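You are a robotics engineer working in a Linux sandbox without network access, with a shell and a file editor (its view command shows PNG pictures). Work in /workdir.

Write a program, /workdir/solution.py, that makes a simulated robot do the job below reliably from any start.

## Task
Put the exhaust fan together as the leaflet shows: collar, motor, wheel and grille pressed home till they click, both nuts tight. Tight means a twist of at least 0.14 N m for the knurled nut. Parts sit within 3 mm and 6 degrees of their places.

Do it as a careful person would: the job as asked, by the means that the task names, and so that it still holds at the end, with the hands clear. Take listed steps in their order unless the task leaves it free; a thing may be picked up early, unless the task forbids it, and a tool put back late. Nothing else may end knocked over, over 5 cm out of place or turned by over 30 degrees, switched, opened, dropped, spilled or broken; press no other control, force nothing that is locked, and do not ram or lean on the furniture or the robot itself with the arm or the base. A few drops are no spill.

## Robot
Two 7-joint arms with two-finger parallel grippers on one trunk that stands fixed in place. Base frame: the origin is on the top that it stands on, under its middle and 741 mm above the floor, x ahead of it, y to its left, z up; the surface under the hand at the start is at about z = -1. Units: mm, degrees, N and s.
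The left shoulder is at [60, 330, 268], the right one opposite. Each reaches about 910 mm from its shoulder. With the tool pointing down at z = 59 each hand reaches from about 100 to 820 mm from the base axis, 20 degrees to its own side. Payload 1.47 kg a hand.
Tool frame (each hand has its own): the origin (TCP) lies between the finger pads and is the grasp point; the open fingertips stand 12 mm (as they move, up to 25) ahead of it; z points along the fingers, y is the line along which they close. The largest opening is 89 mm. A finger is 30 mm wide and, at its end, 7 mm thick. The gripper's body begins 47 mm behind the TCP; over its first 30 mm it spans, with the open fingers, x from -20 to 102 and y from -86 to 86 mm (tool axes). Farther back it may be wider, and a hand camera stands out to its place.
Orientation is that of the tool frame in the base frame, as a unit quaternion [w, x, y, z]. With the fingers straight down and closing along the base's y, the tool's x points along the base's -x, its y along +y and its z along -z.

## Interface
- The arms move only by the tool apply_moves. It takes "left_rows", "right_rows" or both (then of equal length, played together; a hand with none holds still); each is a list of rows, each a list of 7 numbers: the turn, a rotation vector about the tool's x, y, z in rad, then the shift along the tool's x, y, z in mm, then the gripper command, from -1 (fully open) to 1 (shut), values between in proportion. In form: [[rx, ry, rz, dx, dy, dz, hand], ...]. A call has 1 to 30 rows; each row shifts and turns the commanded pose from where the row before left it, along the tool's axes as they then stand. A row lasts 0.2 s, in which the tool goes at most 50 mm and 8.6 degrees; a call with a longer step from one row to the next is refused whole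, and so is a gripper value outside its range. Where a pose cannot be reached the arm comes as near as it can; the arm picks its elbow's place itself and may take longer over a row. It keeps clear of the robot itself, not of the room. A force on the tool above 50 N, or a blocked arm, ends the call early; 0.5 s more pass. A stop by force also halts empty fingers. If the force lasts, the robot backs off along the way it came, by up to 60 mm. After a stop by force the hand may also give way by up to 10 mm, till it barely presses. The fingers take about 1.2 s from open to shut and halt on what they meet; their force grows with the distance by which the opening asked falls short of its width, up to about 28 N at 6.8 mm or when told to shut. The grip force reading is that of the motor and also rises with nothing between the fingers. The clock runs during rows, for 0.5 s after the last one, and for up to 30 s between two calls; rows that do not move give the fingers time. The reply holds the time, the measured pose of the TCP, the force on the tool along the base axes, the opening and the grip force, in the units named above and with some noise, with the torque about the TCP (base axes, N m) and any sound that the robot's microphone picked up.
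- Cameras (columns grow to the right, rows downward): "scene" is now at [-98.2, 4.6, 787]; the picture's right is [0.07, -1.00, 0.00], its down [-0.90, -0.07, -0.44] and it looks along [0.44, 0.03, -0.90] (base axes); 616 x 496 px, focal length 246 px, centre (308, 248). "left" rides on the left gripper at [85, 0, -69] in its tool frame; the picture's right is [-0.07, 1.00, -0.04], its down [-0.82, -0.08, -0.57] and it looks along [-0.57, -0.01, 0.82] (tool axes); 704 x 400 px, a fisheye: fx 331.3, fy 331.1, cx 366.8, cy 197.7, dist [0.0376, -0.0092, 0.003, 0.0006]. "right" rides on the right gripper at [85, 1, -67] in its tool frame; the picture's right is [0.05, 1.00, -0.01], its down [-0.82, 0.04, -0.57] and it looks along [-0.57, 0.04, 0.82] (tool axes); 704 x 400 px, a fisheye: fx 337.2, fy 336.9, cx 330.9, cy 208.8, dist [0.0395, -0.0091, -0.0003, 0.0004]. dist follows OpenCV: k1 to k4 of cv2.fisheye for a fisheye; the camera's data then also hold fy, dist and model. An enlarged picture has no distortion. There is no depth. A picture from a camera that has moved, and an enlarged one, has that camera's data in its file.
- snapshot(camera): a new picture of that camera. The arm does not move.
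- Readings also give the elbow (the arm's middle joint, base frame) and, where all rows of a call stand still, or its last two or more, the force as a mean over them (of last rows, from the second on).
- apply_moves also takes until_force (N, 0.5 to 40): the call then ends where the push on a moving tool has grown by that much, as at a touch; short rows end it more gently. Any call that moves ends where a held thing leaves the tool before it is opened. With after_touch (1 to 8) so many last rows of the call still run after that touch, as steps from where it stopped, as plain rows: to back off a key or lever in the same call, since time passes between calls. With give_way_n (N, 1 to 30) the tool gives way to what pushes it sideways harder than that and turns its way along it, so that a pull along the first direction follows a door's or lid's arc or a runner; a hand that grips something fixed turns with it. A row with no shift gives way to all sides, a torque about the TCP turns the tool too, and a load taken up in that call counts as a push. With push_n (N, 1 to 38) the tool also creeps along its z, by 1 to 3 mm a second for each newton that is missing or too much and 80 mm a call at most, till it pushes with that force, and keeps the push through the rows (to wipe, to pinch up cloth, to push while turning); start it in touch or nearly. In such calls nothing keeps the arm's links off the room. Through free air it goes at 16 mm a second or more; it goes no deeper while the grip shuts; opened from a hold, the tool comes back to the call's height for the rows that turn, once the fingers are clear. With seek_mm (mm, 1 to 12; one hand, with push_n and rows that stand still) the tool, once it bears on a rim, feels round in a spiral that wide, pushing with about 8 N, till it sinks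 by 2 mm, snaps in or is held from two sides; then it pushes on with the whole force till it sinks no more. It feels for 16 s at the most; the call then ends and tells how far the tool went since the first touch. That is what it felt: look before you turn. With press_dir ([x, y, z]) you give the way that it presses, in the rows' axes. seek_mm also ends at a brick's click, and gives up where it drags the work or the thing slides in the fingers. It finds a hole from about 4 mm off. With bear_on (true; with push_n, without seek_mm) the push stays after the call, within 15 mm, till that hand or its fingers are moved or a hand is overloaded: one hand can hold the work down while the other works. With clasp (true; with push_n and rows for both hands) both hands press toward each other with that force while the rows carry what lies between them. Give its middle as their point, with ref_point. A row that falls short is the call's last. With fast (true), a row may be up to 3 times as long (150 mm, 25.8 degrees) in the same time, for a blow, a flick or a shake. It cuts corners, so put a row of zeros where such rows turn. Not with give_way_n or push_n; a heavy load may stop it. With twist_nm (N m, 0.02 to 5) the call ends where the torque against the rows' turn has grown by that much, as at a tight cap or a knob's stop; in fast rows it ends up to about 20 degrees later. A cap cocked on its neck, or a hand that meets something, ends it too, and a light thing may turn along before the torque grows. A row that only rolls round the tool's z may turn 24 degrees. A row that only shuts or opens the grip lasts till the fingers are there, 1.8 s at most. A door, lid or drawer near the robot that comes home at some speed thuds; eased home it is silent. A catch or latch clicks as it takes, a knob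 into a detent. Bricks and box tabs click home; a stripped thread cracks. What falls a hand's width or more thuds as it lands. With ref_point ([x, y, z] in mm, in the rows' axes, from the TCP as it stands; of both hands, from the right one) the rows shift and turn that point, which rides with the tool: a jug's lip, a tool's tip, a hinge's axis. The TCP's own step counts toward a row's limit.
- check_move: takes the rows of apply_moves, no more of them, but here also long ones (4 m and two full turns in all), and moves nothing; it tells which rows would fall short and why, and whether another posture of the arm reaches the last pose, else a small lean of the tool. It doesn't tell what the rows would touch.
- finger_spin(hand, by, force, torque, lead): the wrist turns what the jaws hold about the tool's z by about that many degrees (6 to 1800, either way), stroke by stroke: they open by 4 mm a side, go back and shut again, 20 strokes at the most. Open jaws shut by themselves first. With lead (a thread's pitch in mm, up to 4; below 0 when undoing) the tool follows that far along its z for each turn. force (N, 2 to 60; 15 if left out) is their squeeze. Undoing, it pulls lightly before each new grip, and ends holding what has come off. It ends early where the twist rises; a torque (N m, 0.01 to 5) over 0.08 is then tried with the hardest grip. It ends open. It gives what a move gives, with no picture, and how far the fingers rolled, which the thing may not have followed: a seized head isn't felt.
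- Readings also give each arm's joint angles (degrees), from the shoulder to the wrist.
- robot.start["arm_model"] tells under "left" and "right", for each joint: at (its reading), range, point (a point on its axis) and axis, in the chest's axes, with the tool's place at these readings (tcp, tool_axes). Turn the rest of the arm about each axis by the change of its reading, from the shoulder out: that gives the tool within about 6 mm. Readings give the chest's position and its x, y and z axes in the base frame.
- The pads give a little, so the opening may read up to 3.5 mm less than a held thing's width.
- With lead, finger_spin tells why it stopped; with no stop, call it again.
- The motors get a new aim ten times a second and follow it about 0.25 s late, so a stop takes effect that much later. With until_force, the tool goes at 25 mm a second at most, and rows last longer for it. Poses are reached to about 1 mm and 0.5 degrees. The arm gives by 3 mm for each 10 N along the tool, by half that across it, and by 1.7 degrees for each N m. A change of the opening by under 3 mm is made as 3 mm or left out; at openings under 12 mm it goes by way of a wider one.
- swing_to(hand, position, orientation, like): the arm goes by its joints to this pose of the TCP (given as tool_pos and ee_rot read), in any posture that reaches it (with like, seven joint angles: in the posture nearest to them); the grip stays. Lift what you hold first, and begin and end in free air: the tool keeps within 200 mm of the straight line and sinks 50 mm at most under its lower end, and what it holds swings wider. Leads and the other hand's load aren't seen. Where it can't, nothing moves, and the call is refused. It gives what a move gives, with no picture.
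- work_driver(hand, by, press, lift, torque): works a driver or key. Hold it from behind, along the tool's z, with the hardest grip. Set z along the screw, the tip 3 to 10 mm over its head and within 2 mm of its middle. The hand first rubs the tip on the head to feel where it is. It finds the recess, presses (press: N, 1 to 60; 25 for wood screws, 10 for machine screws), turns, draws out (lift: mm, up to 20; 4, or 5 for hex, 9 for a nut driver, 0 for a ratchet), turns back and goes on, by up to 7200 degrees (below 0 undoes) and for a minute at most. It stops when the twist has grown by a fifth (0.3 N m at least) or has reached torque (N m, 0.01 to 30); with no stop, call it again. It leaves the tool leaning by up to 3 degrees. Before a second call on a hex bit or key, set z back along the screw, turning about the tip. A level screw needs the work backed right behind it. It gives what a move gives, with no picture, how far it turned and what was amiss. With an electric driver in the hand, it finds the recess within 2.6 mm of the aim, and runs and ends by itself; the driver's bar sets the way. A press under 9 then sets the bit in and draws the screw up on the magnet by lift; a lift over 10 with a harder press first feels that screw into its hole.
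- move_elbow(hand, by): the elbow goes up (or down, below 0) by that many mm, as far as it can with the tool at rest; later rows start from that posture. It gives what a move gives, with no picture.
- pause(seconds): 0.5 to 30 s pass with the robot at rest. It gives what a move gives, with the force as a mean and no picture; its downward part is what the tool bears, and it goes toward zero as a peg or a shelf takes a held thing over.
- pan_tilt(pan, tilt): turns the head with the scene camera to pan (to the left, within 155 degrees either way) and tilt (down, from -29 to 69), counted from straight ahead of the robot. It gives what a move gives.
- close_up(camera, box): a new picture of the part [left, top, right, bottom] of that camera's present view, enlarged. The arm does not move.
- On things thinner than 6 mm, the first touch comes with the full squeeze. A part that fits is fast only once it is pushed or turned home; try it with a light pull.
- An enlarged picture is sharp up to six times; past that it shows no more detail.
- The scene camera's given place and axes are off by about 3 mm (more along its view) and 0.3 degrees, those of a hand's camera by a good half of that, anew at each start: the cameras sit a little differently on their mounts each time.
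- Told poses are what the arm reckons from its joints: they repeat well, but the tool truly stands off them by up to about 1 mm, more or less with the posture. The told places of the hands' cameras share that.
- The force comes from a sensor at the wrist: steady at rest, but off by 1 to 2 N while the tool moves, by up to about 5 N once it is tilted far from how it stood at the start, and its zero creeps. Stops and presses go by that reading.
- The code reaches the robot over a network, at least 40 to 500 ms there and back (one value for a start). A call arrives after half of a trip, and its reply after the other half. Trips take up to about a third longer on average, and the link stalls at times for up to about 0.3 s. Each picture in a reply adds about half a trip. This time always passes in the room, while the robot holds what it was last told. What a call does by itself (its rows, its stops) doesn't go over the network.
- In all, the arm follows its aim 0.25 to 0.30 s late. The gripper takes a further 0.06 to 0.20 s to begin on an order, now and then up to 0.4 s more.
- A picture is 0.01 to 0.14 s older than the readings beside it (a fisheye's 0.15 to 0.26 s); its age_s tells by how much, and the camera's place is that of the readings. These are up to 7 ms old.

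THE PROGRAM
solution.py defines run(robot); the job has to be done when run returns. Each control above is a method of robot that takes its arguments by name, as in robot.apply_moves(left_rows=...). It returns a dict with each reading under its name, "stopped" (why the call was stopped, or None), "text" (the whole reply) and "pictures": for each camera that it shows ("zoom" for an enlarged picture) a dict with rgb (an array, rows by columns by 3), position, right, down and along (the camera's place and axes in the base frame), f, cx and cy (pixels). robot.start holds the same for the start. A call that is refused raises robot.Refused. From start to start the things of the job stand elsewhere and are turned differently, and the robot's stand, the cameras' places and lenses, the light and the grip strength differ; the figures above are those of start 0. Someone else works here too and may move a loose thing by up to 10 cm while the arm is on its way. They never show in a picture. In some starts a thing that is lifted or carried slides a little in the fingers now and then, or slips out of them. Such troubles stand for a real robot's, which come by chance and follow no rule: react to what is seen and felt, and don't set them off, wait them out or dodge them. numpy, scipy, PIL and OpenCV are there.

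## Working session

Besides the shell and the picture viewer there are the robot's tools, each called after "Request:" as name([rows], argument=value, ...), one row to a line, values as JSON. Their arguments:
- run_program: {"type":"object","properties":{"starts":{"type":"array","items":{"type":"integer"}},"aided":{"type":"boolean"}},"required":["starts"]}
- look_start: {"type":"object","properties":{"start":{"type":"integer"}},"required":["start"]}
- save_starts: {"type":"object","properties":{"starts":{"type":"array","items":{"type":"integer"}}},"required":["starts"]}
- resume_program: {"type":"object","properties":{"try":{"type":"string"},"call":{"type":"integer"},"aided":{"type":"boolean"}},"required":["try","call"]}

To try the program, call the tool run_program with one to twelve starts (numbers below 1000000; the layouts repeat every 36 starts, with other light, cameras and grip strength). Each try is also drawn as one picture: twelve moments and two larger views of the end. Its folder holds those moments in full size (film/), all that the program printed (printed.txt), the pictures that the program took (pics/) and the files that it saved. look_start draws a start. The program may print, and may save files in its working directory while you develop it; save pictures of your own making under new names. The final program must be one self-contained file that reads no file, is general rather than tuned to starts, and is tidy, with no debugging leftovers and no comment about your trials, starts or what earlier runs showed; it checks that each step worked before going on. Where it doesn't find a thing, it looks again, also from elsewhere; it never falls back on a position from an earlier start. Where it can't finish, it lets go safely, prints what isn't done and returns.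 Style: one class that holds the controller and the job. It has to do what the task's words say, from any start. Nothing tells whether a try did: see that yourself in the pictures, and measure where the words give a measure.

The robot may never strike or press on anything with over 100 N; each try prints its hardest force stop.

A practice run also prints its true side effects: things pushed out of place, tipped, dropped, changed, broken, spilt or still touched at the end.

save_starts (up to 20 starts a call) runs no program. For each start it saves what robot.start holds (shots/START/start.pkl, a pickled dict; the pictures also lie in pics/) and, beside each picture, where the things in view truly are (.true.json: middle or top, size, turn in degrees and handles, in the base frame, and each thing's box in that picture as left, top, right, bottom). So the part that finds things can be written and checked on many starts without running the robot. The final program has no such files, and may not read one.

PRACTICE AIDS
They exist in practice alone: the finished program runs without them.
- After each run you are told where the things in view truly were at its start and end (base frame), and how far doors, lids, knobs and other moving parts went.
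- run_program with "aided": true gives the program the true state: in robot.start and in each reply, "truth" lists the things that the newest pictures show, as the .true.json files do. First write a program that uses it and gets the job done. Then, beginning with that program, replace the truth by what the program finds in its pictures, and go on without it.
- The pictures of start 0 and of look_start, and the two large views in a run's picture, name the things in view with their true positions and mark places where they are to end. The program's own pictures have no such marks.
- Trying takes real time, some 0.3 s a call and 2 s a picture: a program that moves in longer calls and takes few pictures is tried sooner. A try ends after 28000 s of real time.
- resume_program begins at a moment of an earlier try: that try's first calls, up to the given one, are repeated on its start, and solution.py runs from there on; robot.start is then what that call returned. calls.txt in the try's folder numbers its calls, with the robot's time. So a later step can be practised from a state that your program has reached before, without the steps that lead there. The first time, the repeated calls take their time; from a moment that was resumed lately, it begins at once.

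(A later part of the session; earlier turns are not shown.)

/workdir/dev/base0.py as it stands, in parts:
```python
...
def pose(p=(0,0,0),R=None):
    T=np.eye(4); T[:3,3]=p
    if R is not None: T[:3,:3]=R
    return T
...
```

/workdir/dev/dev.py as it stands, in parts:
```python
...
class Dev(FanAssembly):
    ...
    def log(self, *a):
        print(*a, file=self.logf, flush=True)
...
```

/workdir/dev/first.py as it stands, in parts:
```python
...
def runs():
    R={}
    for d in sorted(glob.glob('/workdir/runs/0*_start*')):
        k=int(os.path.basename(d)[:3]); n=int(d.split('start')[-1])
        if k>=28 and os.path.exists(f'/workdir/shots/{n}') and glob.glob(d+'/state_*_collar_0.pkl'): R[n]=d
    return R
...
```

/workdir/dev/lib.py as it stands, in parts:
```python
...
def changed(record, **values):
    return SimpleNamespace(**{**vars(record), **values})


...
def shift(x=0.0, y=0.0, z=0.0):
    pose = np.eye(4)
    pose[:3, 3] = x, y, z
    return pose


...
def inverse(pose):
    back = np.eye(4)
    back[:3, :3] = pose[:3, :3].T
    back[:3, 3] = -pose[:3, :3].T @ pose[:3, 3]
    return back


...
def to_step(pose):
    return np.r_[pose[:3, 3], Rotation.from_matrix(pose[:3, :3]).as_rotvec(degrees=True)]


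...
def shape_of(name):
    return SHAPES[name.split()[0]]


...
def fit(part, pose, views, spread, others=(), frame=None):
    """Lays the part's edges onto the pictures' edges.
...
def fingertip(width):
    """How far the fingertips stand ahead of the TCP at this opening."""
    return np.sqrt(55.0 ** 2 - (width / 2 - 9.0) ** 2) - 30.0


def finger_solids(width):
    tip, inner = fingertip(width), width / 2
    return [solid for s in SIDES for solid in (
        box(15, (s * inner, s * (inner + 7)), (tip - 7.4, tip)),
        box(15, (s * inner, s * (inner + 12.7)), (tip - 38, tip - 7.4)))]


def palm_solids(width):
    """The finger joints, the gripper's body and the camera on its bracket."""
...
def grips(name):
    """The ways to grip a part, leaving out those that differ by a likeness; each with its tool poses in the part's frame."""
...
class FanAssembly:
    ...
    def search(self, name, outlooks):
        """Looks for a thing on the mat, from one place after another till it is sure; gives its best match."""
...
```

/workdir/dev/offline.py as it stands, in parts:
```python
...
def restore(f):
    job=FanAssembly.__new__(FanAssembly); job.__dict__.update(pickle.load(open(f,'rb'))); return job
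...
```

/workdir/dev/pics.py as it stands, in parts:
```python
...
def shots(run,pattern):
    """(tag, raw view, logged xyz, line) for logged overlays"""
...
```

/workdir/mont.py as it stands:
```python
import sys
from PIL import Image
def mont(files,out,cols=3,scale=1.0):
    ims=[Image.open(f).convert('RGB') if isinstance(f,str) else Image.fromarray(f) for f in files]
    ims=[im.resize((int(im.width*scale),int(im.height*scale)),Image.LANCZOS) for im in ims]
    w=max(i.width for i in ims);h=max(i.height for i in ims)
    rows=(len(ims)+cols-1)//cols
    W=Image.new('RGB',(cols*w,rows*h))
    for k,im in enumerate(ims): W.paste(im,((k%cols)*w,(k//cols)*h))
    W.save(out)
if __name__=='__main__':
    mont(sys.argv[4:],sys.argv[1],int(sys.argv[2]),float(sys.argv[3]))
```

Request:
run_program(starts=[14,50,79,80,81,82,83,84,85,87])

```text
start 14: the program ran to its end; ended at 1290 s after 540 calls; force stops 0; side effects: none; picture: runs/038_start14/film.png
truly, at the start (base frame, mm): fan housing middle [-306.0, 85.0, 51.0], turned -14.0 degrees; damper flap middle [-117.0, 548.0, 50.0], turned 104.0 degrees; inlet plate middle [-360.0, 549.0, 9.0], turned 18.0 degrees; duct collar middle [-8.0, 458.0, 32.0], turned 165.0 degrees; fan motor middle [17.0, 228.0, 26.0], turned 56.0 degrees; blower wheel middle [-114.0, -155.0, 21.0], turned 169.0 degrees; knurled nut middle [-158.0, 184.0, 6.0], turned 125.0 degrees; knurled nut middle [-108.0, 297.0, 6.0], turned -116.0 degrees; fan grille middle [-427.0, -161.0, 26.0], turned 12.0 degrees
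truly, at the end (base frame, mm): fan housing middle [-306.0, 85.0, 51.0], turned -13.0 degrees; damper flap middle [-197.0, 60.0, 57.0], turned 167.0 degrees; duct collar middle [-184.0, 57.0, 51.0], turned -13.0 degrees; fan motor middle [-310.0, 86.0, 30.0], turned -107.0 degrees; fan grille middle [-310.0, 86.0, 115.0], turned 167.0 degrees
Trying again, as the motor slipped out of the fingers.
Trying again, as the right arm was stopped on its way.
The fan is assembled.

start 50: the program ran to its end; ended at 3048 s after 1297 calls; force stops 0; side effects: xf flap on the floor; picture: runs/038_start50/film.png
truly, at the start (base frame, mm): fan housing middle [-306.0, 85.0, 50.0], turned -14.0 degrees; damper flap middle [-116.0, 548.0, 49.0], turned 104.0 degrees; inlet plate middle [-360.0, 549.0, 8.0], turned 18.0 degrees; duct collar middle [-8.0, 458.0, 31.0], turned 164.0 degrees; fan motor middle [17.0, 228.0, 25.0], turned 56.0 degrees; blower wheel middle [-114.0, -154.0, 20.0], turned 169.0 degrees; knurled nut middle [-158.0, 184.0, 5.0], turned 125.0 degrees; knurled nut middle [-108.0, 297.0, 5.0], turned -117.0 degrees; fan grille middle [-427.0, -161.0, 25.0], turned 12.0 degrees
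truly, at the end (base frame, mm): fan housing middle [-306.0, 85.0, 50.0], turned -14.0 degrees; damper flap middle [-388.0, -429.0, -739.0], turned -69.0 degrees; inlet plate middle [-360.0, 549.0, 8.0], turned 18.0 degrees; duct collar middle [-184.0, 55.0, 50.0], turned -14.0 degrees; fan motor middle [17.0, 228.0, 25.0], turned 56.0 degrees; blower wheel middle [-114.0, -154.0, 20.0], turned 169.0 degrees; knurled nut middle [-158.0, 184.0, 5.0], turned 125.0 degrees; knurled nut middle [-108.0, 297.0, 5.0], turned -117.0 degrees; fan grille middle [-427.0, -161.0, 25.0], turned 12.0 degrees
Trying again, as the right arm was stopped on its way.
Trying again, as the flap slipped out of the fingers.
Trying again, as the flap is no longer where it was.
Trying again, as the flap is no longer where it was.
Trying again, as the flap lay where no hand could get at it.
Trying again, as the flap is no longer where it was.
Trying again, as the flap is no longer where it was.
Stopped, as the flap could not be fitted. Not done: flap, motor, wheel, plate, nut 1, nut 2, grille.

start 79: the program ran to its end; ended at 1003 s after 418 calls; force stops 0; side effects: none; picture: runs/038_start79/film.png
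truly, at the start (base frame, mm): fan housing middle [553.0, 114.0, 45.0], turned 0.0 degrees; damper flap middle [136.0, 215.0, 44.0], turned -152.0 degrees; inlet plate middle [234.0, -91.0, 3.0], turned 174.0 degrees; duct collar middle [289.0, 242.0, 26.0], turned 117.0 degrees; fan motor middle [656.0, -57.0, 20.0], turned 11.0 degrees; blower wheel middle [801.0, 204.0, 15.0], turned 117.0 degrees; knurled nut middle [399.0, 276.0, 0.0], turned 110.0 degrees; knurled nut middle [510.0, 245.0, 0.0], turned 52.0 degrees; fan grille middle [874.0, -11.0, 20.0], turned 84.0 degrees; leaflet middle [569.0, -272.0, 124.0], turned -174.0 degrees; slotted block middle [135.0, 215.0, 10.0], turned -152.0 degrees
truly, at the end (base frame, mm): fan housing middle [553.0, 113.0, 45.0], turned 0.0 degrees; damper flap middle [666.0, 114.0, 51.0], turned 0.0 degrees; inlet plate middle [550.0, 112.0, 98.0], turned 180.0 degrees; duct collar middle [678.0, 113.0, 45.0], turned 0.0 degrees; fan motor middle [549.0, 113.0, 24.0], turned 71.0 degrees; blower wheel middle [549.0, 113.0, 53.0], turned 102.0 degrees; knurled nut middle [628.0, 113.0, 97.0], turned -32.0 degrees; knurled nut middle [470.0, 113.0, 97.0], turned -69.0 degrees; fan grille middle [549.0, 113.0, 109.0], turned 180.0 degrees
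Trying again, as the collar is no longer where it was.
The fan is assembled.

start 80: the program ran to its end; ended at 991 s after 437 calls; force stops 0; side effects: none; picture: runs/038_start80/film.png
truly, at the start (base frame, mm): fan housing middle [346.0, 180.0, 45.0], turned -98.0 degrees; damper flap middle [163.0, -163.0, 43.0], turned -88.0 degrees; inlet plate middle [454.0, -140.0, 3.0], turned 64.0 degrees; duct collar middle [158.0, -25.0, 25.0], turned -147.0 degrees; fan motor middle [246.0, 341.0, 19.0], turned -76.0 degrees; blower wheel middle [164.0, 616.0, 14.0], turned -139.0 degrees; knurled nut middle [205.0, 127.0, 0.0], turned 95.0 degrees; knurled nut middle [157.0, 193.0, 0.0], turned -119.0 degrees; fan grille middle [430.0, 452.0, 19.0], turned 178.0 degrees; leaflet middle [668.0, 183.0, 124.0], turned -94.0 degrees
truly, at the end (base frame, mm): fan housing middle [346.0, 180.0, 45.0], turned -99.0 degrees; damper flap middle [329.0, 68.0, 50.0], turned 82.0 degrees; inlet plate middle [347.0, 183.0, 98.0], turned 81.0 degrees; duct collar middle [328.0, 56.0, 44.0], turned -98.0 degrees; fan motor middle [347.0, 184.0, 23.0], turned -128.0 degrees; blower wheel middle [347.0, 184.0, 52.0], turned 122.0 degrees; knurled nut middle [335.0, 106.0, 97.0], turned -49.0 degrees; knurled nut middle [359.0, 262.0, 97.0], turned 96.0 degrees; fan grille middle [347.0, 184.0, 108.0], turned 171.0 degrees
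Trying again, as the motor slipped out of the fingers.
Trying again, as the wheel slipped out of the fingers.
The fan is assembled.

start 81: the program ran to its end; ended at 853 s after 384 calls; force stops 0; side effects: none; picture: runs/038_start81/film.png
truly, at the start (base frame, mm): fan housing middle [373.0, -156.0, 53.0], turned 97.0 degrees; damper flap middle [193.0, -461.0, 51.0], turned -100.0 degrees; inlet plate middle [445.0, -374.0, 11.0], turned -76.0 degrees; duct collar middle [256.0, 228.0, 33.0], turned 21.0 degrees; fan motor middle [178.0, 86.0, 27.0], turned -125.0 degrees; blower wheel middle [170.0, -191.0, 22.0], turned 58.0 degrees; knurled nut middle [257.0, -372.0, 8.0], turned -161.0 degrees; knurled nut middle [111.0, 43.0, 8.0], turned -85.0 degrees; fan grille middle [534.0, 210.0, 27.0], turned 80.0 degrees; leaflet middle [643.0, -141.0, 132.0], turned -87.0 degrees; slotted block middle [192.0, -462.0, 17.0], turned -100.0 degrees
truly, at the end (base frame, mm): fan housing middle [374.0, -156.0, 53.0], turned 97.0 degrees; damper flap middle [360.0, -43.0, 59.0], turned -83.0 degrees; inlet plate middle [375.0, -160.0, 106.0], turned -83.0 degrees; duct collar middle [359.0, -31.0, 52.0], turned 97.0 degrees; fan motor middle [374.0, -160.0, 31.0], turned -104.0 degrees; blower wheel middle [374.0, -160.0, 61.0], turned 4.0 degrees; knurled nut middle [384.0, -238.0, 105.0], turned -85.0 degrees; fan grille middle [374.0, -160.0, 116.0], turned 97.0 degrees
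Trying again, as the collar is no longer where it was.
The fan is assembled.

start 82: the program ran to its end; ended at 2389 s after 1203 calls; force stops 0; side effects: none; picture: runs/038_start82/film.png
truly, at the start (base frame, mm): fan housing middle [180.0, 55.0, 51.0], turned 91.0 degrees; damper flap middle [309.0, -299.0, 50.0], turned -119.0 degrees; inlet plate middle [489.0, -353.0, 9.0], turned 174.0 degrees; duct collar middle [94.0, -195.0, 32.0], turned 95.0 degrees; fan motor middle [420.0, 137.0, 26.0], turned -165.0 degrees; blower wheel middle [268.0, 304.0, 21.0], turned -81.0 degrees; knurled nut middle [319.0, -158.0, 6.0], turned 65.0 degrees; knurled nut middle [224.0, -178.0, 6.0], turned 58.0 degrees; fan grille middle [475.0, 306.0, 26.0], turned -2.0 degrees; slotted block middle [309.0, -300.0, 16.0], turned -119.0 degrees; leaflet middle [685.0, 2.0, 130.0], turned -96.0 degrees
truly, at the end (base frame, mm): fan housing middle [178.0, 55.0, 51.0], turned 93.0 degrees; damper flap middle [177.0, 181.0, 100.0], turned -87.0 degrees; inlet plate middle [489.0, -353.0, 9.0], turned 174.0 degrees; duct collar middle [172.0, 181.0, 51.0], turned 93.0 degrees; fan motor middle [420.0, 137.0, 26.0], turned -165.0 degrees; blower wheel middle [268.0, 304.0, 21.0], turned -81.0 degrees; knurled nut middle [319.0, -158.0, 6.0], turned 65.0 degrees; knurled nut middle [224.0, -178.0, 6.0], turned 58.0 degrees; fan grille middle [475.0, 306.0, 26.0], turned -2.0 degrees
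Trying again, as the fingers did not get to the collar.
Trying again, as the flap slipped out of the fingers.
Trying again, as the flap was not between the fingers.
Trying again, as the flap was not found.
Trying again, as the flap was not found.
Trying again, as the flap is no longer where it was.
Trying again, as the flap lay where no hand could get at it.
Stopped, as the flap could not be fitted. Not done: flap, motor, wheel, plate, nut 1, nut 2, grille.

start 83: the program ran to its end; ended at 1158 s after 487 calls; force stops 0; side effects: none; picture: runs/038_start83/film.png
truly, at the start (base frame, mm): fan housing middle [263.0, 16.0, 52.0], turned 119.0 degrees; damper flap middle [268.0, -437.0, 51.0], turned -108.0 degrees; inlet plate middle [365.0, -249.0, 10.0], turned 80.0 degrees; duct collar middle [145.0, -196.0, 33.0], turned 65.0 degrees; fan motor middle [125.0, 220.0, 27.0], turned 138.0 degrees; blower wheel middle [215.0, 426.0, 22.0], turned 26.0 degrees; knurled nut middle [173.0, -304.0, 7.0], turned -17.0 degrees; knurled nut middle [410.0, -90.0, 7.0], turned 28.0 degrees; fan grille middle [503.0, 367.0, 27.0], turned 47.0 degrees; leaflet middle [653.0, -40.0, 131.0], turned -87.0 degrees; slotted block middle [267.0, -438.0, 17.0], turned -108.0 degrees
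truly, at the end (base frame, mm): fan housing middle [262.0, 16.0, 52.0], turned 118.0 degrees; damper flap middle [207.0, 116.0, 58.0], turned -62.0 degrees; inlet plate middle [265.0, 12.0, 105.0], turned 118.0 degrees; duct collar middle [203.0, 126.0, 52.0], turned 118.0 degrees; fan motor middle [264.0, 12.0, 31.0], turned -121.0 degrees; blower wheel middle [264.0, 12.0, 60.0], turned 25.0 degrees; knurled nut middle [302.0, -57.0, 104.0], turned 1.0 degrees; fan grille middle [264.0, 12.0, 116.0], turned 29.0 degrees
Trying again, as the motor slipped out of the fingers.
Trying again, as the plate was not between the fingers.
The fan is assembled.

start 84: the program ran to its end; ended at 918 s after 401 calls; force stops 0; side effects: none; picture: runs/038_start84/film.png
truly, at the start (base frame, mm): fan housing middle [498.0, -30.0, 50.0], turned -86.0 degrees; damper flap middle [144.0, 113.0, 49.0], turned 138.0 degrees; inlet plate middle [242.0, -110.0, 8.0], turned 8.0 degrees; duct collar middle [859.0, 16.0, 31.0], turned -123.0 degrees; fan motor middle [718.0, 50.0, 25.0], turned -158.0 degrees; blower wheel middle [305.0, 100.0, 20.0], turned 146.0 degrees; knurled nut middle [255.0, 203.0, 5.0], turned -36.0 degrees; knurled nut middle [432.0, 233.0, 5.0], turned 177.0 degrees; fan grille middle [848.0, -219.0, 25.0], turned -180.0 degrees; leaflet middle [469.0, -365.0, 130.0], turned 174.0 degrees; slotted block middle [143.0, 114.0, 15.0], turned 138.0 degrees
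truly, at the end (base frame, mm): fan housing middle [497.0, -31.0, 50.0], turned -87.0 degrees; damper flap middle [505.0, -144.0, 56.0], turned 94.0 degrees; inlet plate middle [497.0, -27.0, 103.0], turned 93.0 degrees; duct collar middle [505.0, -156.0, 50.0], turned -86.0 degrees; fan motor middle [497.0, -27.0, 29.0], turned 145.0 degrees; blower wheel middle [497.0, -27.0, 58.0], turned 149.0 degrees; knurled nut middle [493.0, 52.0, 102.0], turned -56.0 degrees; knurled nut middle [502.0, -105.0, 102.0], turned 128.0 degrees; fan grille middle [497.0, -27.0, 114.0], turned -177.0 degrees
Trying again, as the nut 1 was not between the fingers.
The fan is assembled.

start 85: the program ran to its end; ended at 896 s after 413 calls; force stops 0; side effects: none; picture: runs/038_start85/film.png
truly, at the start (base frame, mm): fan housing middle [326.0, -26.0, 45.0], turned 94.0 degrees; damper flap middle [165.0, -431.0, 43.0], turned -97.0 degrees; inlet plate middle [456.0, -315.0, 3.0], turned -176.0 degrees; duct collar middle [250.0, -314.0, 25.0], turned 8.0 degrees; fan motor middle [141.0, 155.0, 19.0], turned 132.0 degrees; blower wheel middle [218.0, 324.0, 14.0], turned 7.0 degrees; knurled nut middle [179.0, 17.0, 0.0], turned -40.0 degrees; knurled nut middle [137.0, -4.0, 0.0], turned 111.0 degrees; fan grille middle [458.0, 352.0, 19.0], turned -31.0 degrees; leaflet middle [678.0, -43.0, 124.0], turned -87.0 degrees
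truly, at the end (base frame, mm): fan housing middle [327.0, -26.0, 45.0], turned 94.0 degrees; damper flap middle [320.0, 88.0, 50.0], turned -86.0 degrees; inlet plate middle [328.0, -30.0, 98.0], turned -86.0 degrees; duct collar middle [319.0, 100.0, 44.0], turned 94.0 degrees; fan motor middle [328.0, -30.0, 23.0], turned 139.0 degrees; blower wheel middle [328.0, -30.0, 52.0], turned 11.0 degrees; knurled nut middle [322.0, 49.0, 97.0], turned -130.0 degrees; knurled nut middle [333.0, -109.0, 97.0], turned -177.0 degrees; fan grille middle [328.0, -30.0, 108.0], turned 4.0 degrees
Trying again, as the motor was not between the fingers.
The fan is assembled.

start 87: the program ran to its end; ended at 1870 s after 652 calls; force stops 0; side effects: none; picture: runs/038_start87/film.png
truly, at the start (base frame, mm): fan housing middle [307.0, 135.0, 48.0], turned 79.0 degrees; damper flap middle [268.0, -308.0, 47.0], turned -46.0 degrees; inlet plate middle [457.0, -225.0, 6.0], turned -78.0 degrees; duct collar middle [102.0, -179.0, 29.0], turned 146.0 degrees; fan motor middle [509.0, 199.0, 23.0], turned 109.0 degrees; blower wheel middle [198.0, 487.0, 18.0], turned -158.0 degrees; knurled nut middle [206.0, 357.0, 3.0], turned 85.0 degrees; knurled nut middle [376.0, -60.0, 3.0], turned -158.0 degrees; fan grille middle [401.0, 525.0, 23.0], turned 23.0 degrees; leaflet middle [658.0, 117.0, 127.0], turned -87.0 degrees
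truly, at the end (base frame, mm): fan housing middle [305.0, 135.0, 48.0], turned 79.0 degrees; damper flap middle [326.0, 247.0, 54.0], turned -101.0 degrees; inlet plate middle [305.0, 131.0, 101.0], turned -101.0 degrees; duct collar middle [329.0, 258.0, 48.0], turned 79.0 degrees; fan motor middle [305.0, 131.0, 27.0], turned 158.0 degrees; blower wheel middle [305.0, 131.0, 56.0], turned 116.0 degrees; knurled nut middle [290.0, 54.0, 100.0], turned -27.0 degrees; fan grille middle [305.0, 131.0, 112.0], turned -11.0 degrees
Trying again, as the collar slipped out of the fingers.
Trying again, as the collar is no longer where it was.
Trying again, as no hand reaches the place.
Trying again, as the collar is no longer where it was.
Trying again, as the collar was not between the fingers.
The fan is assembled.
```

```bash
cd /workdir; ./lg 038_start82 170 | grep -v search | grep -v "cpu" | awk '/collar_0/{p=1} p' | grep -B9 -A1 "TROUBLE" | head -70
```

```text
== state 8 collar_0
 measure housing 0.79/0.98 [180.59 50.07 -2.27] d [-3.99 3.71 2.72 0. 0.04 0.42] o001_housing.jpg
 PLAN collar left 77.8 (43, np.int64(0)) 7.3 True
 measure collar 0.80/1.00 [ 99.42 -243.88 -2.34] d [-0.08 -2.62 0.89 0.51 0.04 0. ] o002_collar.jpg
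30 82.3 apply l [90.1,-143.7,73.0] F[-0.8,-1.2,0.8] w88.8/0.1 uf6 TOUCH
 TROUBLE the fingers did not get to the collar
== state 31 collar_1
--
 left [ 1.43 -1.94 68.92 0.17 -0.03 0.13]
134 283.7 apply r [171.4,169.2,187.1] F[0.1,0.5,0.2] w8.0/28.0 {'until_force': 3.5} TOUCH
135 285.7 apply r [172.0,171.0,186.2] F[1.38,-0.11,6.56] w8.0/28.1 {'push_n': 8, 'give_way_n': 2}
 left [ 3.25 -1.19 68.32 0.17 -0.25 -0.01]
137 288.6 apply r [171.6,166.4,186.7] F[0.0,0.6,-0.1] w8.0/27.6 {'until_force': 3.5} TOUCH
138 290.5 apply r [174.6,167.7,185.1] F[2.51,-0.36,6.1] w8.0/27.5 {'push_n': 8, 'give_way_n': 2}
139 292.5 apply r [176.2,166.5,184.8] F[2.82,-0.23,7.56] w8.0/28.3 {'push_n': 8, 'give_way_n': 2}
 left [-1.88 -5.66 66.93 -0.06 0.01 -0.21]
 RAISED in apply_moves the flap slipped out of the fingers 293.2 [171. 166.7 182.8] the held thing left the tool; the commanded pose is now the measured one
 TROUBLE the flap slipped out of the fingers
== state 141 flap_1
 PLAN flap right 31.6 (26, np.int64(0)) 8.1 False
 measure flap 0.45/1.00 [143.96 165.36 81.99] d [19.04 5.77 4.69 3.15 -5.18 3.99] o018_flap.jpg
 TROUBLE the flap was not between the fingers
== state 359 flap_2
 TROUBLE the flap was not found
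== state 569 flap_3
 TROUBLE the flap was not found
== state 778 flap_4
 PLAN flap left 75.6 (43, np.int64(0)) 8.8 False
 measure flap 0.39/1.00 [328.85 604.15 -10.09] d [-4.9 -2.51 -4.97 0.56 -2.72 0.46] o019_flap.jpg
 TROUBLE the flap is no longer where it was
== state 994 flap_5
1198 2375.3 apply l [194.3,243.1,108.7] F[0.1,1.2,0.8] w0.0/20.8 uf3
1199 2376.9 apply l [194.2,243.1,100.4] F[0.2,1.2,0.6] w0.0/20.1 uf3
 TROUBLE the flap lay where no hand could get at it
```

```bash
cd /workdir; ./lg 038_start82 170 | grep -v search | awk '/REL collar/{p=1} p' | head -24; ./lg 038_start82 170 | grep -B12 "REL collar" | cut -c1-110; python3 mont.py v/a.png 4 0.4 runs/038_start82/o01[0-8]* 
```

```text
 REL collar 0.5 [ 0.17 -0.08 0.05 -0.11 -0.49 0.28]
== state 99 flap_0
 PLAN flap right 7.6 (6, np.int64(0)) 5.5 False
 measure flap 0.72/0.91 [ 312.46 -301.87 8.32] d [-3.96 -0.45 2. -1.92 1.41 -0.28] o014_flap.jpg
 load flap 0.76/0.88 [175.76 168.79 112.94] d [ 0.51 0.17 -4.32 1.22 -0.15 0.17] o015_flap.jpg
 measure housing 0.69/0.75 [179.28 50.79 -2.69] d [ 0.36 0.98 -1. -0.06 -0.08 -0.39] o016_housing.jpg
 load flap 0.81/0.90 [173.82 168.11 88.86] d [-0.25 1.65 -3.34 1.62 0.07 0.03] o017_flap.jpg
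125 269.8 apply r [170.7,168.3,190.9] F[0.0,0.4,-0.2] w8.0/28.3 {'until_force': 3.5} TOUCH
126 271.7 apply r [173.1,170.3,189.5] F[1.73,0.3,6.14] w8.0/28.1 {'push_n': 8, 'give_way_n': 2}
 left [ 2.68 -2.91 71.65 -0.18 -0.34 -0.14]
128 274.2 apply r [167.9,167.2,188.9] F[-0.1,0.7,-0.6] w8.0/28.3 {'until_force': 3.5} TOUCH
129 276.2 apply r [170.6,169.0,187.8] F[1.07,0.37,5.94] w8.0/27.9 {'push_n': 8, 'give_way_n': 2}
 left [ 0.36 0.28 69.92 0.18 0.24 -0.3 ]
131 278.9 apply r [171.3,168.1,187.3] F[0.4,1.1,0.3] w8.0/28.0 {'until_force': 3.5} TOUCH
132 280.9 apply r [172.8,169.6,186.8] F[1.07,0.65,6.17] w8.0/27.8 {'push_n': 8, 'give_way_n': 2}
 left [ 1.43 -1.94 68.92 0.17 -0.03 0.13]
134 283.7 apply r [171.4,169.2,187.1] F[0.1,0.5,0.2] w8.0/28.0 {'until_force': 3.5} TOUCH
135 285.7 apply r [172.0,171.0,186.2] F[1.38,-0.11,6.56] w8.0/28.1 {'push_n': 8, 'give_way_n': 2}
 left [ 3.25 -1.19 68.32 0.17 -0.25 -0.01]
137 288.6 apply r [171.6,166.4,186.7] F[0.0,0.6,-0.1] w8.0/27.6 {'until_force': 3.5} TOUCH
138 290.5 apply r [174.6,167.7,185.1] F[2.51,-0.36,6.1] w8.0/27.5 {'push_n': 8, 'give_way_n': 2}
139 292.5 apply r [176.2,166.5,184.8] F[2.82,-0.23,7.56] w8.0/28.3 {'push_n': 8, 'give_way_n': 2}
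 left [-1.88 -5.66 66.93 -0.06 0.01 -0.21]
 RAISED in apply_moves the flap slipped out of the fingers 293.2 [171. 166.7 182.8] the held thing left the tool; the commanded pose is now the measured one
78 199.8 apply l [178.3,186.4,110.9] F[0.45,1.1,1.86] w8.8/27.4 {'push_n': 8, 'give_way_n': 2}
 left [-0.19 -0.26 2.22 0.24 -0.11 -0.18]
 measure housing 0.75/0.44 [180.18 49.57 -2.24] d [ 0.26 -0.35 0.13 0.01 -0.02 -0.1 ] o009_housing.jpg
 measure collar 0.76/0.85 [176.72 144.82 2.07] d [ 0.05 -0.24 -0.19 -0.32 0.28 0.27] o010_collar.jpg
 measure housing 0.75/0.69 [180.35 49.23 -1.79] d [-0.35 -0.16 0.44 0.04 0.06 0.14] o011_housing.jpg
90 217.7 apply l [175.9,161.8,104.8] F[0.2,1.3,1.2] w0.0/21.2 uf5 TOUCH
91 219.7 apply l [176.0,161.6,104.6] F[0.35,2.82,7.31] w0.0/20.7 {'push_n': 8, 'give_way_n': 2}
92 221.7 apply l [176.3,161.6,104.5] F[-0.52,3.08,12.27] w0.0/21.8 {'push_n': 13, 'give_way_n': 2}
93 223.7 apply l [176.3,161.7,104.3] F[0.15,2.95,17.34] w0.0/21.0 {'push_n': 18, 'give_way_n': 2}
94 225.6 apply l [176.2,162.1,103.4] F[-1.34,2.91,22.53] w0.0/21.0 {'push_n': 24, 'give_way_n': 2} heard: snap
 measure housing 0.76/0.52 [180.27 50.47 -1.68] d [ 1.24 0.03 0.11 0.03 -0.02 -0.01] o012_housing.jpg
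 measure collar 0.65/0.88 [176.67 146.28 0.74] d [ 1.42 -0.05 -0.33 -0.09 -0.5 0.27] o013_collar.jpg
 REL collar 0.5 [ 0.17 -0.08 0.05 -0.11 -0.49 0.28]
```

View /workdir/v/a.png

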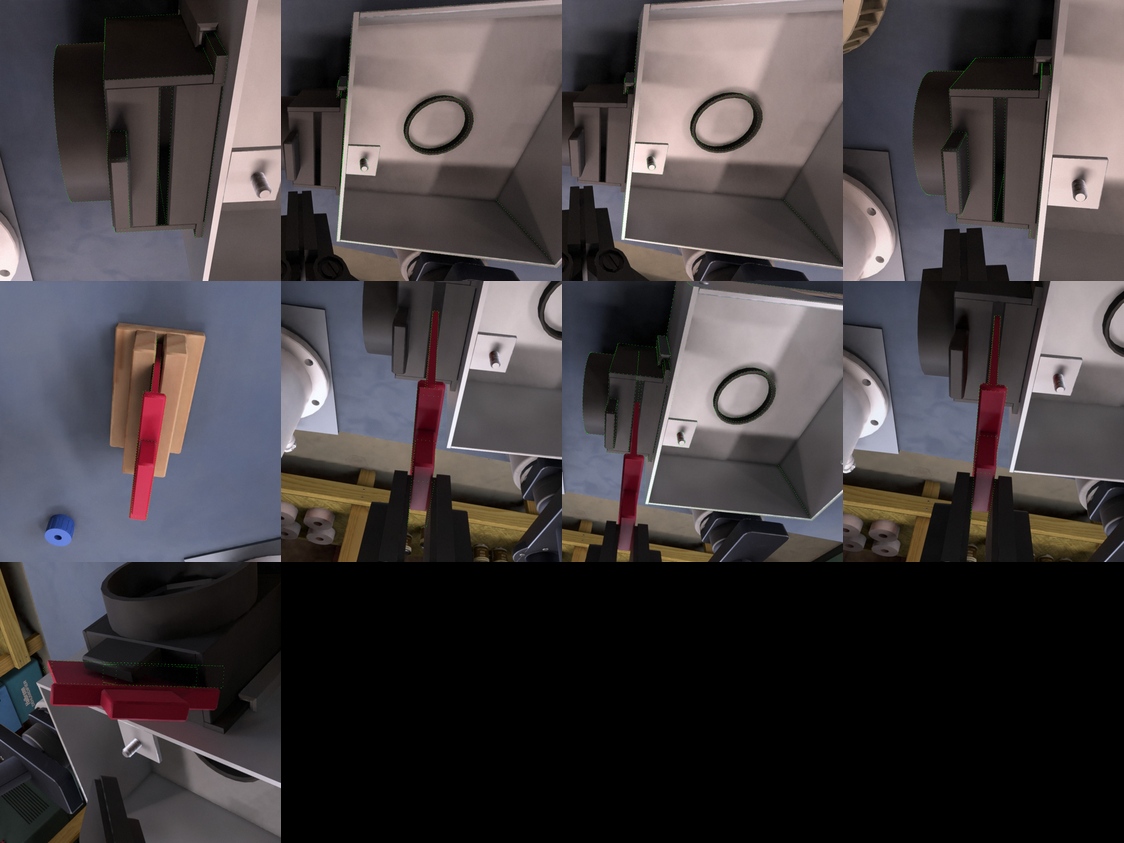

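```bash
cd /workdir; cat > dev/st1.py <<'EOF'
import glob,re,sys,collections
name=sys.argv[1]
for d in sorted(glob.glob('runs/0[3-9][0-9]_start*')):
    if int(d[5:8])<int(sys.argv[2]): continue
    try: L=open(d+'/log.txt').read().split('\n')
    except: continue
    cur=None;out=[]
    for l in L:
        if 'PLAN' in l:
            cur=None
            if 'PLAN '+name in l and 'False' in l: cur=[l.split()[3]+'/'+l.split()[4].strip('(,'),[],0]; out.append(cur)
        elif cur:
            if l.strip().startswith('load'):
                v=[float(x) for x in re.findall(r'\[(.*?)\]',l)[1].split()]; cur[1].append(round(max(map(abs,v)),1))
            if l.strip().startswith('left'): cur[2]+=1
    for c in out: print(d[5:].replace('start',''),c[0],*c[1],'x%d'%c[2],end=' | ')
EOF
python3 dev/st1.py flap 31; python3 mont.py v/a.png 2 0.8 runs/038_start82/o01[57]*
```

```text
031_52 31.6/23 5.5 3.2 x2 | 031_55 7.6/6 6.6 1.0 x2 | 031_56 31.6/24 2.0 0.4 x2 | 031_59 7.6/6 0.9 0.5 x2 | 031_60 7.6/7 5.3 0.9 x2 | 031_61 7.6/7 0.3 0.5 x2 | 032_52 31.6/23 0.6 3.1 x2 | 032_62 7.6/5 0.9 0.5 x2 | 032_63 7.6/5 1.9 1.6 x14 | 032_64 7.6/5 1.3 0.5 x2 | 032_65 31.6/24 2.0 0.3 x2 | 032_66 7.6/7 1.4 0.7 x2 | 032_67 7.6/6 0.6 0.4 x2 | 032_68 31.6/22 1.5 0.4 x2 | 033_14 31.6/24 1.3 0.3 x1 | 033_50 31.6/24 1.8 0.3 x1 | 033_58 31.6/24 0.5 1.4 x1 | 033_69 31.6/23 2.1 0.3 x1 | 033_70 7.6/6 1.0 0.7 x1 | 033_86 31.6/24 1.5 2.6 x1 | 036_70 7.6/6 4.5 0.6 x1 | 036_72 7.6/6 0.6 0.3 x1 | 036_73 31.6/23 1.2 0.4 x1 | 036_74 7.6/6 0.7 0.5 x1 | 036_75 7.6/6 0.8 0.5 x1 | 036_76 7.6/6 0.4 0.3 x1 | 036_77 7.6/6 0.8 0.3 x1 | 036_78 7.6/7 0.9 0.2 x1 | 038_14 31.6/24 1.8 3.0 x1 | 038_50 31.6/24 x0 | 038_50 31.6/20 x0 | 038_50 7.6/11 x0 | 038_50 31.6/24 x0 | 038_50 31.6/22 x0 | 038_79 7.6/5 1.1 0.5 x1 | 038_80 31.6/23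 2.4 0.2 x1 | 038_81 7.6/6 0.7 0.6 x1 | 038_82 7.6/6 4.3 3.3 x5 | 038_82 31.6/26 x0 | 038_82 75.6/43 x0 | 038_83 7.6/6 0.4 0.2 x1 | 038_84 7.6/7 5.3 1.7 x1 | 038_85 7.6/5 0.5 0.1 x1 | 038_87 7.6/6 0.5 0.5 x1 | 
```

View /workdir/v/a.png

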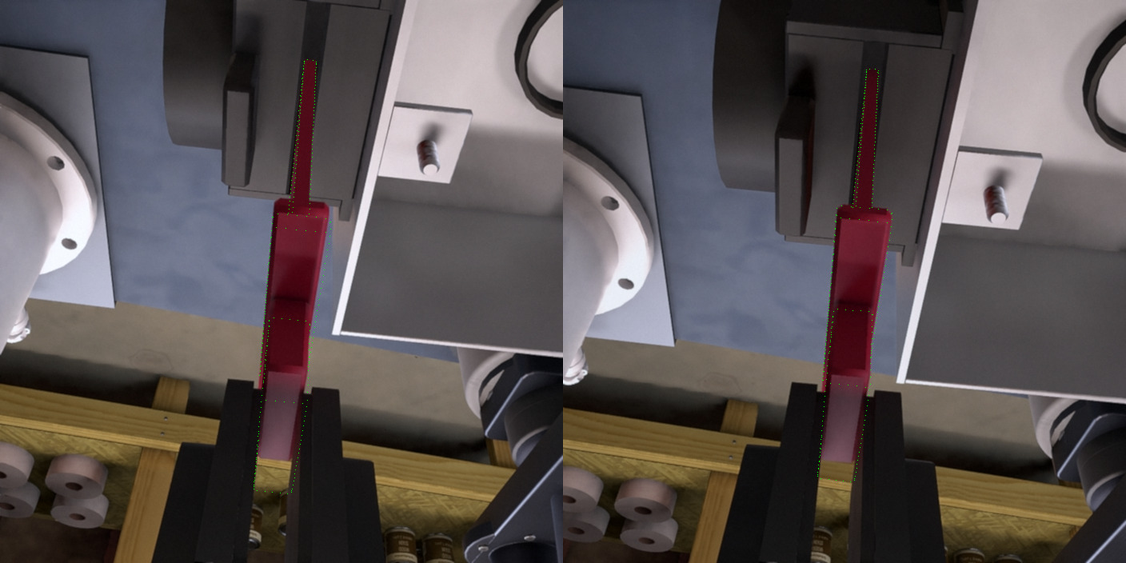

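```bash
cd /workdir; cat > dev/loads.py <<'EOF'
from dev.pics import *
def loads(run,name):
    job=restore(sorted(glob.glob(run+'/state_*'))[0])
    V={t:v for t,v,_,_ in shots(run,'load '+name)}; cur=None
    for l in open(run+'/log.txt'):
        m=re.search(r'PLAN '+name+r'(?: \d)? (\w+) (\S+) \((\d+), np.int64\((\d+)',l)
        if m: cur=m
        t=l.split()[-1]
        if t in V and cur:
            h=cur[1]; g=grips(name)[int(cur[3])]; v=V[t]; w=g.width
            tool=v.pose@inverse(job.mounts[h]); palm=palm_solids(w)
            v=changed(v,pose=v.pose@job.trims[h],robot=[(finger_solids(w)+palm[:2]+palm[4:],tool)])
            yield t,v,tool@inverse(g.tools[int(cur[4])]),tool@shift(z=fingertip(w)-8),w
EOF
cat > dev/t17.py <<'EOF'
from dev.loads import *
name=sys.argv[1]
for r in sys.argv[2:]:
    for t,v,P,pads,w in loads('runs/'+r.replace('_','_start'),name):
        out=[]
        for s in (1.5,5,11):
            f=fit(shape_of(name),P,[v],(s,.2,s,.2,1.3*s,.2),(),pads)
            out.append(f"{f.score:.2f} {to_step(inverse(pads)@f.pose@inverse(P)@pads)[[0,2,4]].round(1)}")
        print(r,t[:4],w,*out)
EOF
python3 -m dev.t17 flap 038_82 032_63 031_55 031_60 038_84 036_70 031_52 032_52 038_14 033_86 038_85 038_87 | sed 's/  */ /g; s/\[ /[/g; s/ \]/]/g'
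```

```text
038_82 o015 7.6 0.76 [2.8 3.7 -1.1] 0.85 [3. 10. -2.4] 0.84 [2.5 10.6 -2.1]
038_82 o017 7.6 0.73 [2.7 3.1 -1.] 0.83 [2.8 9.9 -2.3] 0.82 [2.3 10.7 -2.1]
032_63 o015 7.6 0.83 [0.4 -1.5 0.6] 0.82 [0.8 -1.9 0.9] 0.53 [-10.8 2.8 12.]
032_63 o017 7.6 0.84 [0.6 -1.7 0.8] 0.83 [1. -2.2 1.1] 0.61 [-7.6 3. 10.9]
031_55 o012 7.6 0.76 [-1.8 0.7 -3.6] 0.67 [1.6 9. 13.5] 0.68 [0.3 11.9 14.9]
031_55 o014 7.6 0.80 [-1.5 0.1 -3.8] 0.80 [-3.2 3.5 -3.] 0.78 [-4.2 5.4 -2.4]
031_60 o020 7.6 0.78 [-0.5 0.5 -3.4] 0.68 [-1.1 5.5 8.2] 0.66 [-1.4 6.1 8.4]
031_60 o022 7.6 0.79 [-0.1 0.9 -0.3] 0.79 [-0.4 1.2 -0.1] 0.79 [-0.4 1.3 -0.1]
038_84 o014 7.6 0.78 [-0.7 1.2 -2.9] 0.80 [-2.7 4. -2.1] 0.80 [-3.1 4.9 -1.9]
038_84 o016 7.6 0.77 [-0.3 0.7 -3.1] 0.81 [-2.5 3.9 -2.1] 0.81 [-2.7 4.1 -2.1]
036_70 o014 7.6 0.78 [-0.8 0.5 -2.5] 0.79 [-2.3 3.4 -1.7] 0.77 [-2.9 4.8 -1.3]
036_70 o016 7.6 0.78 [-0.9 1.2 -2.5] 0.76 [-0.8 4.2 3.] 0.78 [-2.9 4.7 -1.4]
031_52 o018 31.6 0.81 [0.8 5.5 0.8] 0.82 [0.5 5.8 1.] 0.82 [0.5 5.8 1.]
031_52 o020 31.6 0.82 [0.8 5.5 0.8] 0.83 [-1.4 7.4 4.4] 0.83 [-1.5 7.5 4.5]
032_52 o016 31.6 0.83 [-0.8 -0.3 0.5] 0.83 [-0.8 -0.3 0.5] 0.85 [-0.7 -0.4 0.4]
032_52 o018 31.6 0.82 [-2.4 0.9 3.6] 0.83 [-2.8 1.3 3.9] 0.83 [-2.8 1.3 3.9]
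038_14 o014 31.6 0.77 [-0.9 1.4 1.4] 0.70 [-0.9 2.1 1.1] 0.77 [-1. 1.6 1.5]
038_14 o016 31.6 0.79 [-0.9 1.5 1.4] 0.79 [-1.1 1.6 1.4] 0.79 [-1.1 1.6 1.4]
033_86 o015 31.6 0.77 [-1.2 0.2 1.5] 0.77 [-1.3 0.3 1.5] 0.77 [-1.3 0.3 1.5]
033_86 o017 31.6 0.72 [-2.4 1.5 4.] 0.74 [-2.9 2. 4.2] 0.74 [-2.9 2.1 4.2]
038_85 o012 7.6 0.85 [-0.3 -0.4 0.2] 0.86 [-0.4 -0.4 0.2] 0.76 [5.5 -1.2 -6.2]
038_85 o014 7.6 0.86 [-0.4 -0.3 0.2] 0.86 [-0.4 -0.3 0.2] 0.67 [-7.3 -0.9 10.3]
038_87 o018 7.6 0.82 [-1.1 0.4 0.1] 0.82 [-1.7 1. 0.5] 0.81 [-1.8 1.2 0.6]
038_87 o020 7.6 0.81 [-0.8 -0.3 -0.1] 0.80 [-1.5 0.8 0.4] 0.80 [-1.6 0.9 0.5]
```

```bash
cd /workdir; for s in 50 14; do grep -v search runs/038_start$s/log.txt | grep -m1 -B7 "was stopped on its way" | cut -c1-250; done;  grep -v search runs/038_start50/log.txt | grep -m1 -B8 "flap slipped" | cut -c1-130; echo; ./lg 038_start87 150 | grep -v "search\|cpu" | grep -B3 TROUBLE
```

```text
   RAISED in swing_to swing_to was refused: it found no way there; nothing moved 220.0 [-308.2   45.3  241.8] None
92 222.0 swing r [-240.4,63.1,203.8] q[126,6,11,116,-29,61,-102] dq4 w0.0/21.1  
   RAISED in swing_to swing_to was refused: it found no way there; nothing moved 222.0 [-240.4   63.1  203.8] None
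   RAISED in swing_to swing_to was refused: it found no way there; nothing moved 222.0 [-240.4   63.1  203.8] None
93 224.7 apply r [-216.1,62.8,188.5] F[0.1,-0.2,0.4] T[0.02,0.03,0.02] w0.0/22.0  
   RAISED in swing_to swing_to was refused: it found no way there; nothing moved 224.7 [-216.1   62.8  188.5] None
94 227.3 apply r [-207.8,60.8,182.7] F[-0.1,0.1,0.2] T[-0.02,0.0,0.01] w0.0/21.3  right hand out of reach, approached as far as the arm can: row 2 (row 2: the arm would meet the robot's body; short by 9.0 mm and 5.0 degrees)
   TROUBLE the right arm was stopped on its way
   RAISED in swing_to swing_to was refused: it found no way there; nothing moved 571.8 [-108.   263.7  247.8] None
327 574.3 apply r [-126.3,286.9,194.5] F[-0.5,0.2,0.6] T[-0.03,-0.07,-0.01] w0.0/20.0  
   RAISED in swing_to swing_to was refused: it found no way there; nothing moved 574.3 [-126.3  286.9  194.5] None
328 575.4 swing r [-117.3,291.4,144.7] q[100,39,8,76,-4,65,-68] dq3 w0.0/19.4  
   RAISED in swing_to swing_to was refused: it found no way there; nothing moved 575.4 [-117.3  291.4  144.7] None
   RAISED in swing_to swing_to was refused: it found no way there; nothing moved 575.4 [-117.3  291.4  144.7] None
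329 576.3 apply r [-116.2,292.4,135.8] F[-0.5,0.3,0.5] T[-0.04,-0.07,-0.02] w0.0/20.3  right hand out of reach, approached as far as the arm can: row 1 (row 1: the arm would meet the other arm; short by 4.0 mm and 1.0 degrees)
   TROUBLE the right arm was stopped on its way
144 320.7 swing l [-122.4,541.0,170.9] q[-128,-36,-3,158,-2,57,-26] dq3 w0.0/22.4  
145 322.7 apply l [-122.3,541.4,171.3] F[0.2,-0.26,0.29] T[0.06,0.06,0.01] w46.1/0.1  
   measure flap 0.65/0.79 [-116.32  548.14    4.92] d [ 4.86 -7.32  0.   -0.01 -0.01  0.35] o015_flap.jpg
148 329.1 apply l [-116.5,548.3,101.9] F[0.3,-0.3,0.2] T[0.04,0.03,0.0] w46.1/0.0 {'until_force': 6} 
149 330.8 apply l [-116.5,548.3,102.1] F[0.3,-0.18,0.42] T[0.01,0.03,-0.01] w32.1/27.2  
150 333.4 apply l [-116.4,548.6,171.4] F[0.5,-0.1,0.0] T[0.03,0.06,-0.01] w32.1/27.9  
151 343.5 swing l [158.8,633.7,286.8] q[-68,-33,-4,137,-1,74,-29] dq2 w32.1/27.7  
152 345.9 swing l [373.3,412.7,404.3] q[-13,-30,-3,117,1,90,-37] dq1 w32.1/28.1  
   RAISED in swing_to the flap slipped out of the fingers 347.9 [339.8 204.5 479.3] stopped (left hand): the held thing left the t

 PLAN collar right 77.8 (33, np.int64(0)) 8.5 True
 measure collar 0.79/1.00 [ 143.06 -207.76 -5.4 ] d [ 0.14 -3.7 1.75 -0.27 -0.03 -0.02] o002_collar.jpg
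 RAISED in apply_moves the collar slipped out of the fingers 88.3 [ 95.8 -175.3 97. ] the held thing left the tool; the commanded pose is now the meas
 TROUBLE the collar slipped out of the fingers
--
54 152.8 apply l [211.2,-100.2,18.1] F[-1.8,-0.2,1.5] w78.0/27.1 uf3 TOUCH
 PLAN collar left 7.6 (6, np.int64(0)) 0.5 False
 measure collar 0.05/1.00 [174.29 -97.12 -5.54] d [ 8.29 2.88 -0. 0. -0. -2.66] o005_collar.jpg
 TROUBLE the collar is no longer where it was
== state 64 collar_2
 TROUBLE no hand reaches the place
== state 195 collar_3
 PLAN collar left 77.8 (70, np.int64(0)) 21.9 True
 measure collar 0.24/0.80 [610.78 200.92 125.37] d [-10.42 -3.03 32.59 9.33 -1.16 2.88] o006_collar.jpg
 TROUBLE the collar is no longer where it was
== state 224 collar_4
 PLAN collar left 7.6 (6, np.int64(0)) 0.5 False
 measure collar 0.70/1.00 [579.07 251.75 -5.44] d [ 0.34 0.25 1.7 -0.16 0.15 0.01] o007_collar.jpg
 TROUBLE the collar was not between the fingers
```

```bash
cd /workdir; python3 mont.py v/a.png 3 0.45 runs/038_start87/o00[4-9]*; awk '/collar_2/{p=1} /REL collar/{p=0} p' runs/038_start87/log.txt | grep "search collar 0.[5-9]\|state\|PLAN\|search collar 0.4[3-9]" | cut -c1-80 | awk '{k=$1$2$4; if(k!=pk)print; pk=k}' | head -50
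```

```text
== state 64 collar_2
   search collar 0.45/1.00 [149.75  11.33 106.04] d  
   search collar 0.49/1.00 [190.23  -3.87 141.3 ] d  
   search collar 0.43/0.90 [286.78 127.59 108.47] d  
   search collar 0.45/0.98 [213.07 104.98 153.8 ] d  
   search collar 0.50/0.94 [200.99  88.92  81.46] d  
   search collar 0.52/1.00 [236.52  53.87 145.55] d  
   search collar 0.44/0.96 [196.98  82.34  77.55] d  
   search collar 0.46/1.00 [154.14 293.26 123.9 ] d  
   search collar 0.45/1.00 [ 65.59 155.67  49.32] d  
   search collar 0.53/0.85 [790.32 267.37  89.43] d  
   search collar 0.47/0.70 [742.7  299.77  36.01] d  
   search collar 0.44/0.48 [701.44 256.83  54.05] d  
   search collar 0.46/0.96 [804.11 281.85  83.65] d  
   search collar 0.51/0.44 [808.53  87.52  59.08] d  
   search collar 0.69/0.63 [771.94  87.82 106.92] d  
   search collar 0.74/0.42 [756.78  98.09  26.8 ] d  
   search collar 0.62/0.90 [777.56 100.17 111.17] d  
   search collar 0.58/0.46 [812.42  72.67  50.9 ] d  
   search collar 0.46/0.65 [795.12 109.53  73.47] d  
   search collar 0.58/0.56 [776.79  74.    98.76] d  
   search collar 0.66/0.32 [803.36  76.58  55.12] d  
   search collar 0.73/0.37 [757.85  78.02  16.92] d  
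   search collar 0.70/0.29 [791.44  60.29  50.69] d  
== state 195 collar_3
   search collar 0.60/0.45 [658.4  127.89  67.78] d  
   search collar 0.60/0.39 [610.64 144.98  74.59] d  
   search collar 0.59/0.32 [639.41 216.11  38.4 ] d  
   search collar 0.66/0.53 [583.63 221.97 125.37] d  
   search collar 0.55/0.74 [660.5  179.48 145.83] d  
   search collar 0.48/0.50 [652.65 193.93 101.93] d  
   search collar 0.79/0.17 [614.51 166.65  46.22] d  
   search collar 0.54/0.38 [585.57 234.59 109.6 ] d  
   search collar 0.45/1.00 [667.75 229.   103.22] d  
   search collar 0.51/0.85 [671.55 200.61 142.73] d  
   search collar 0.50/0.68 [648.5  183.76 105.3 ] d  
   search collar 0.49/0.98 [625.64 160.34  97.27] d  
   search collar 0.63/0.41 [586.55 226.31 126.28] d  
   PLAN collar left 77.8 (70, np.int64(0)) 21.9 True
== state 224 collar_4
   search collar 0.56/0.81 [579.72 251.41  -5.55] d  
   search collar 0.44/0.02 [ -35.51 -300.59   39.61] d  
   search collar 0.53/1.00 [580.23 250.79  -6.6 ] d  
   search collar 0.56/1.00 [578.49 252.57  -6.55] d  
   search collar 0.56/1.00 [579.15 251.54  -5.98] d  
   search collar 0.58/1.00 [578.98 251.4   -6.65] d  
   search collar 0.60/1.00 [579.49 251.75  -7.14] d  
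   PLAN collar left 7.6 (6, np.int64(0)) 0.5 False
== state 273 collar_5
   search collar 0.74/1.00 [557.98 313.14  -5.57] d  
```

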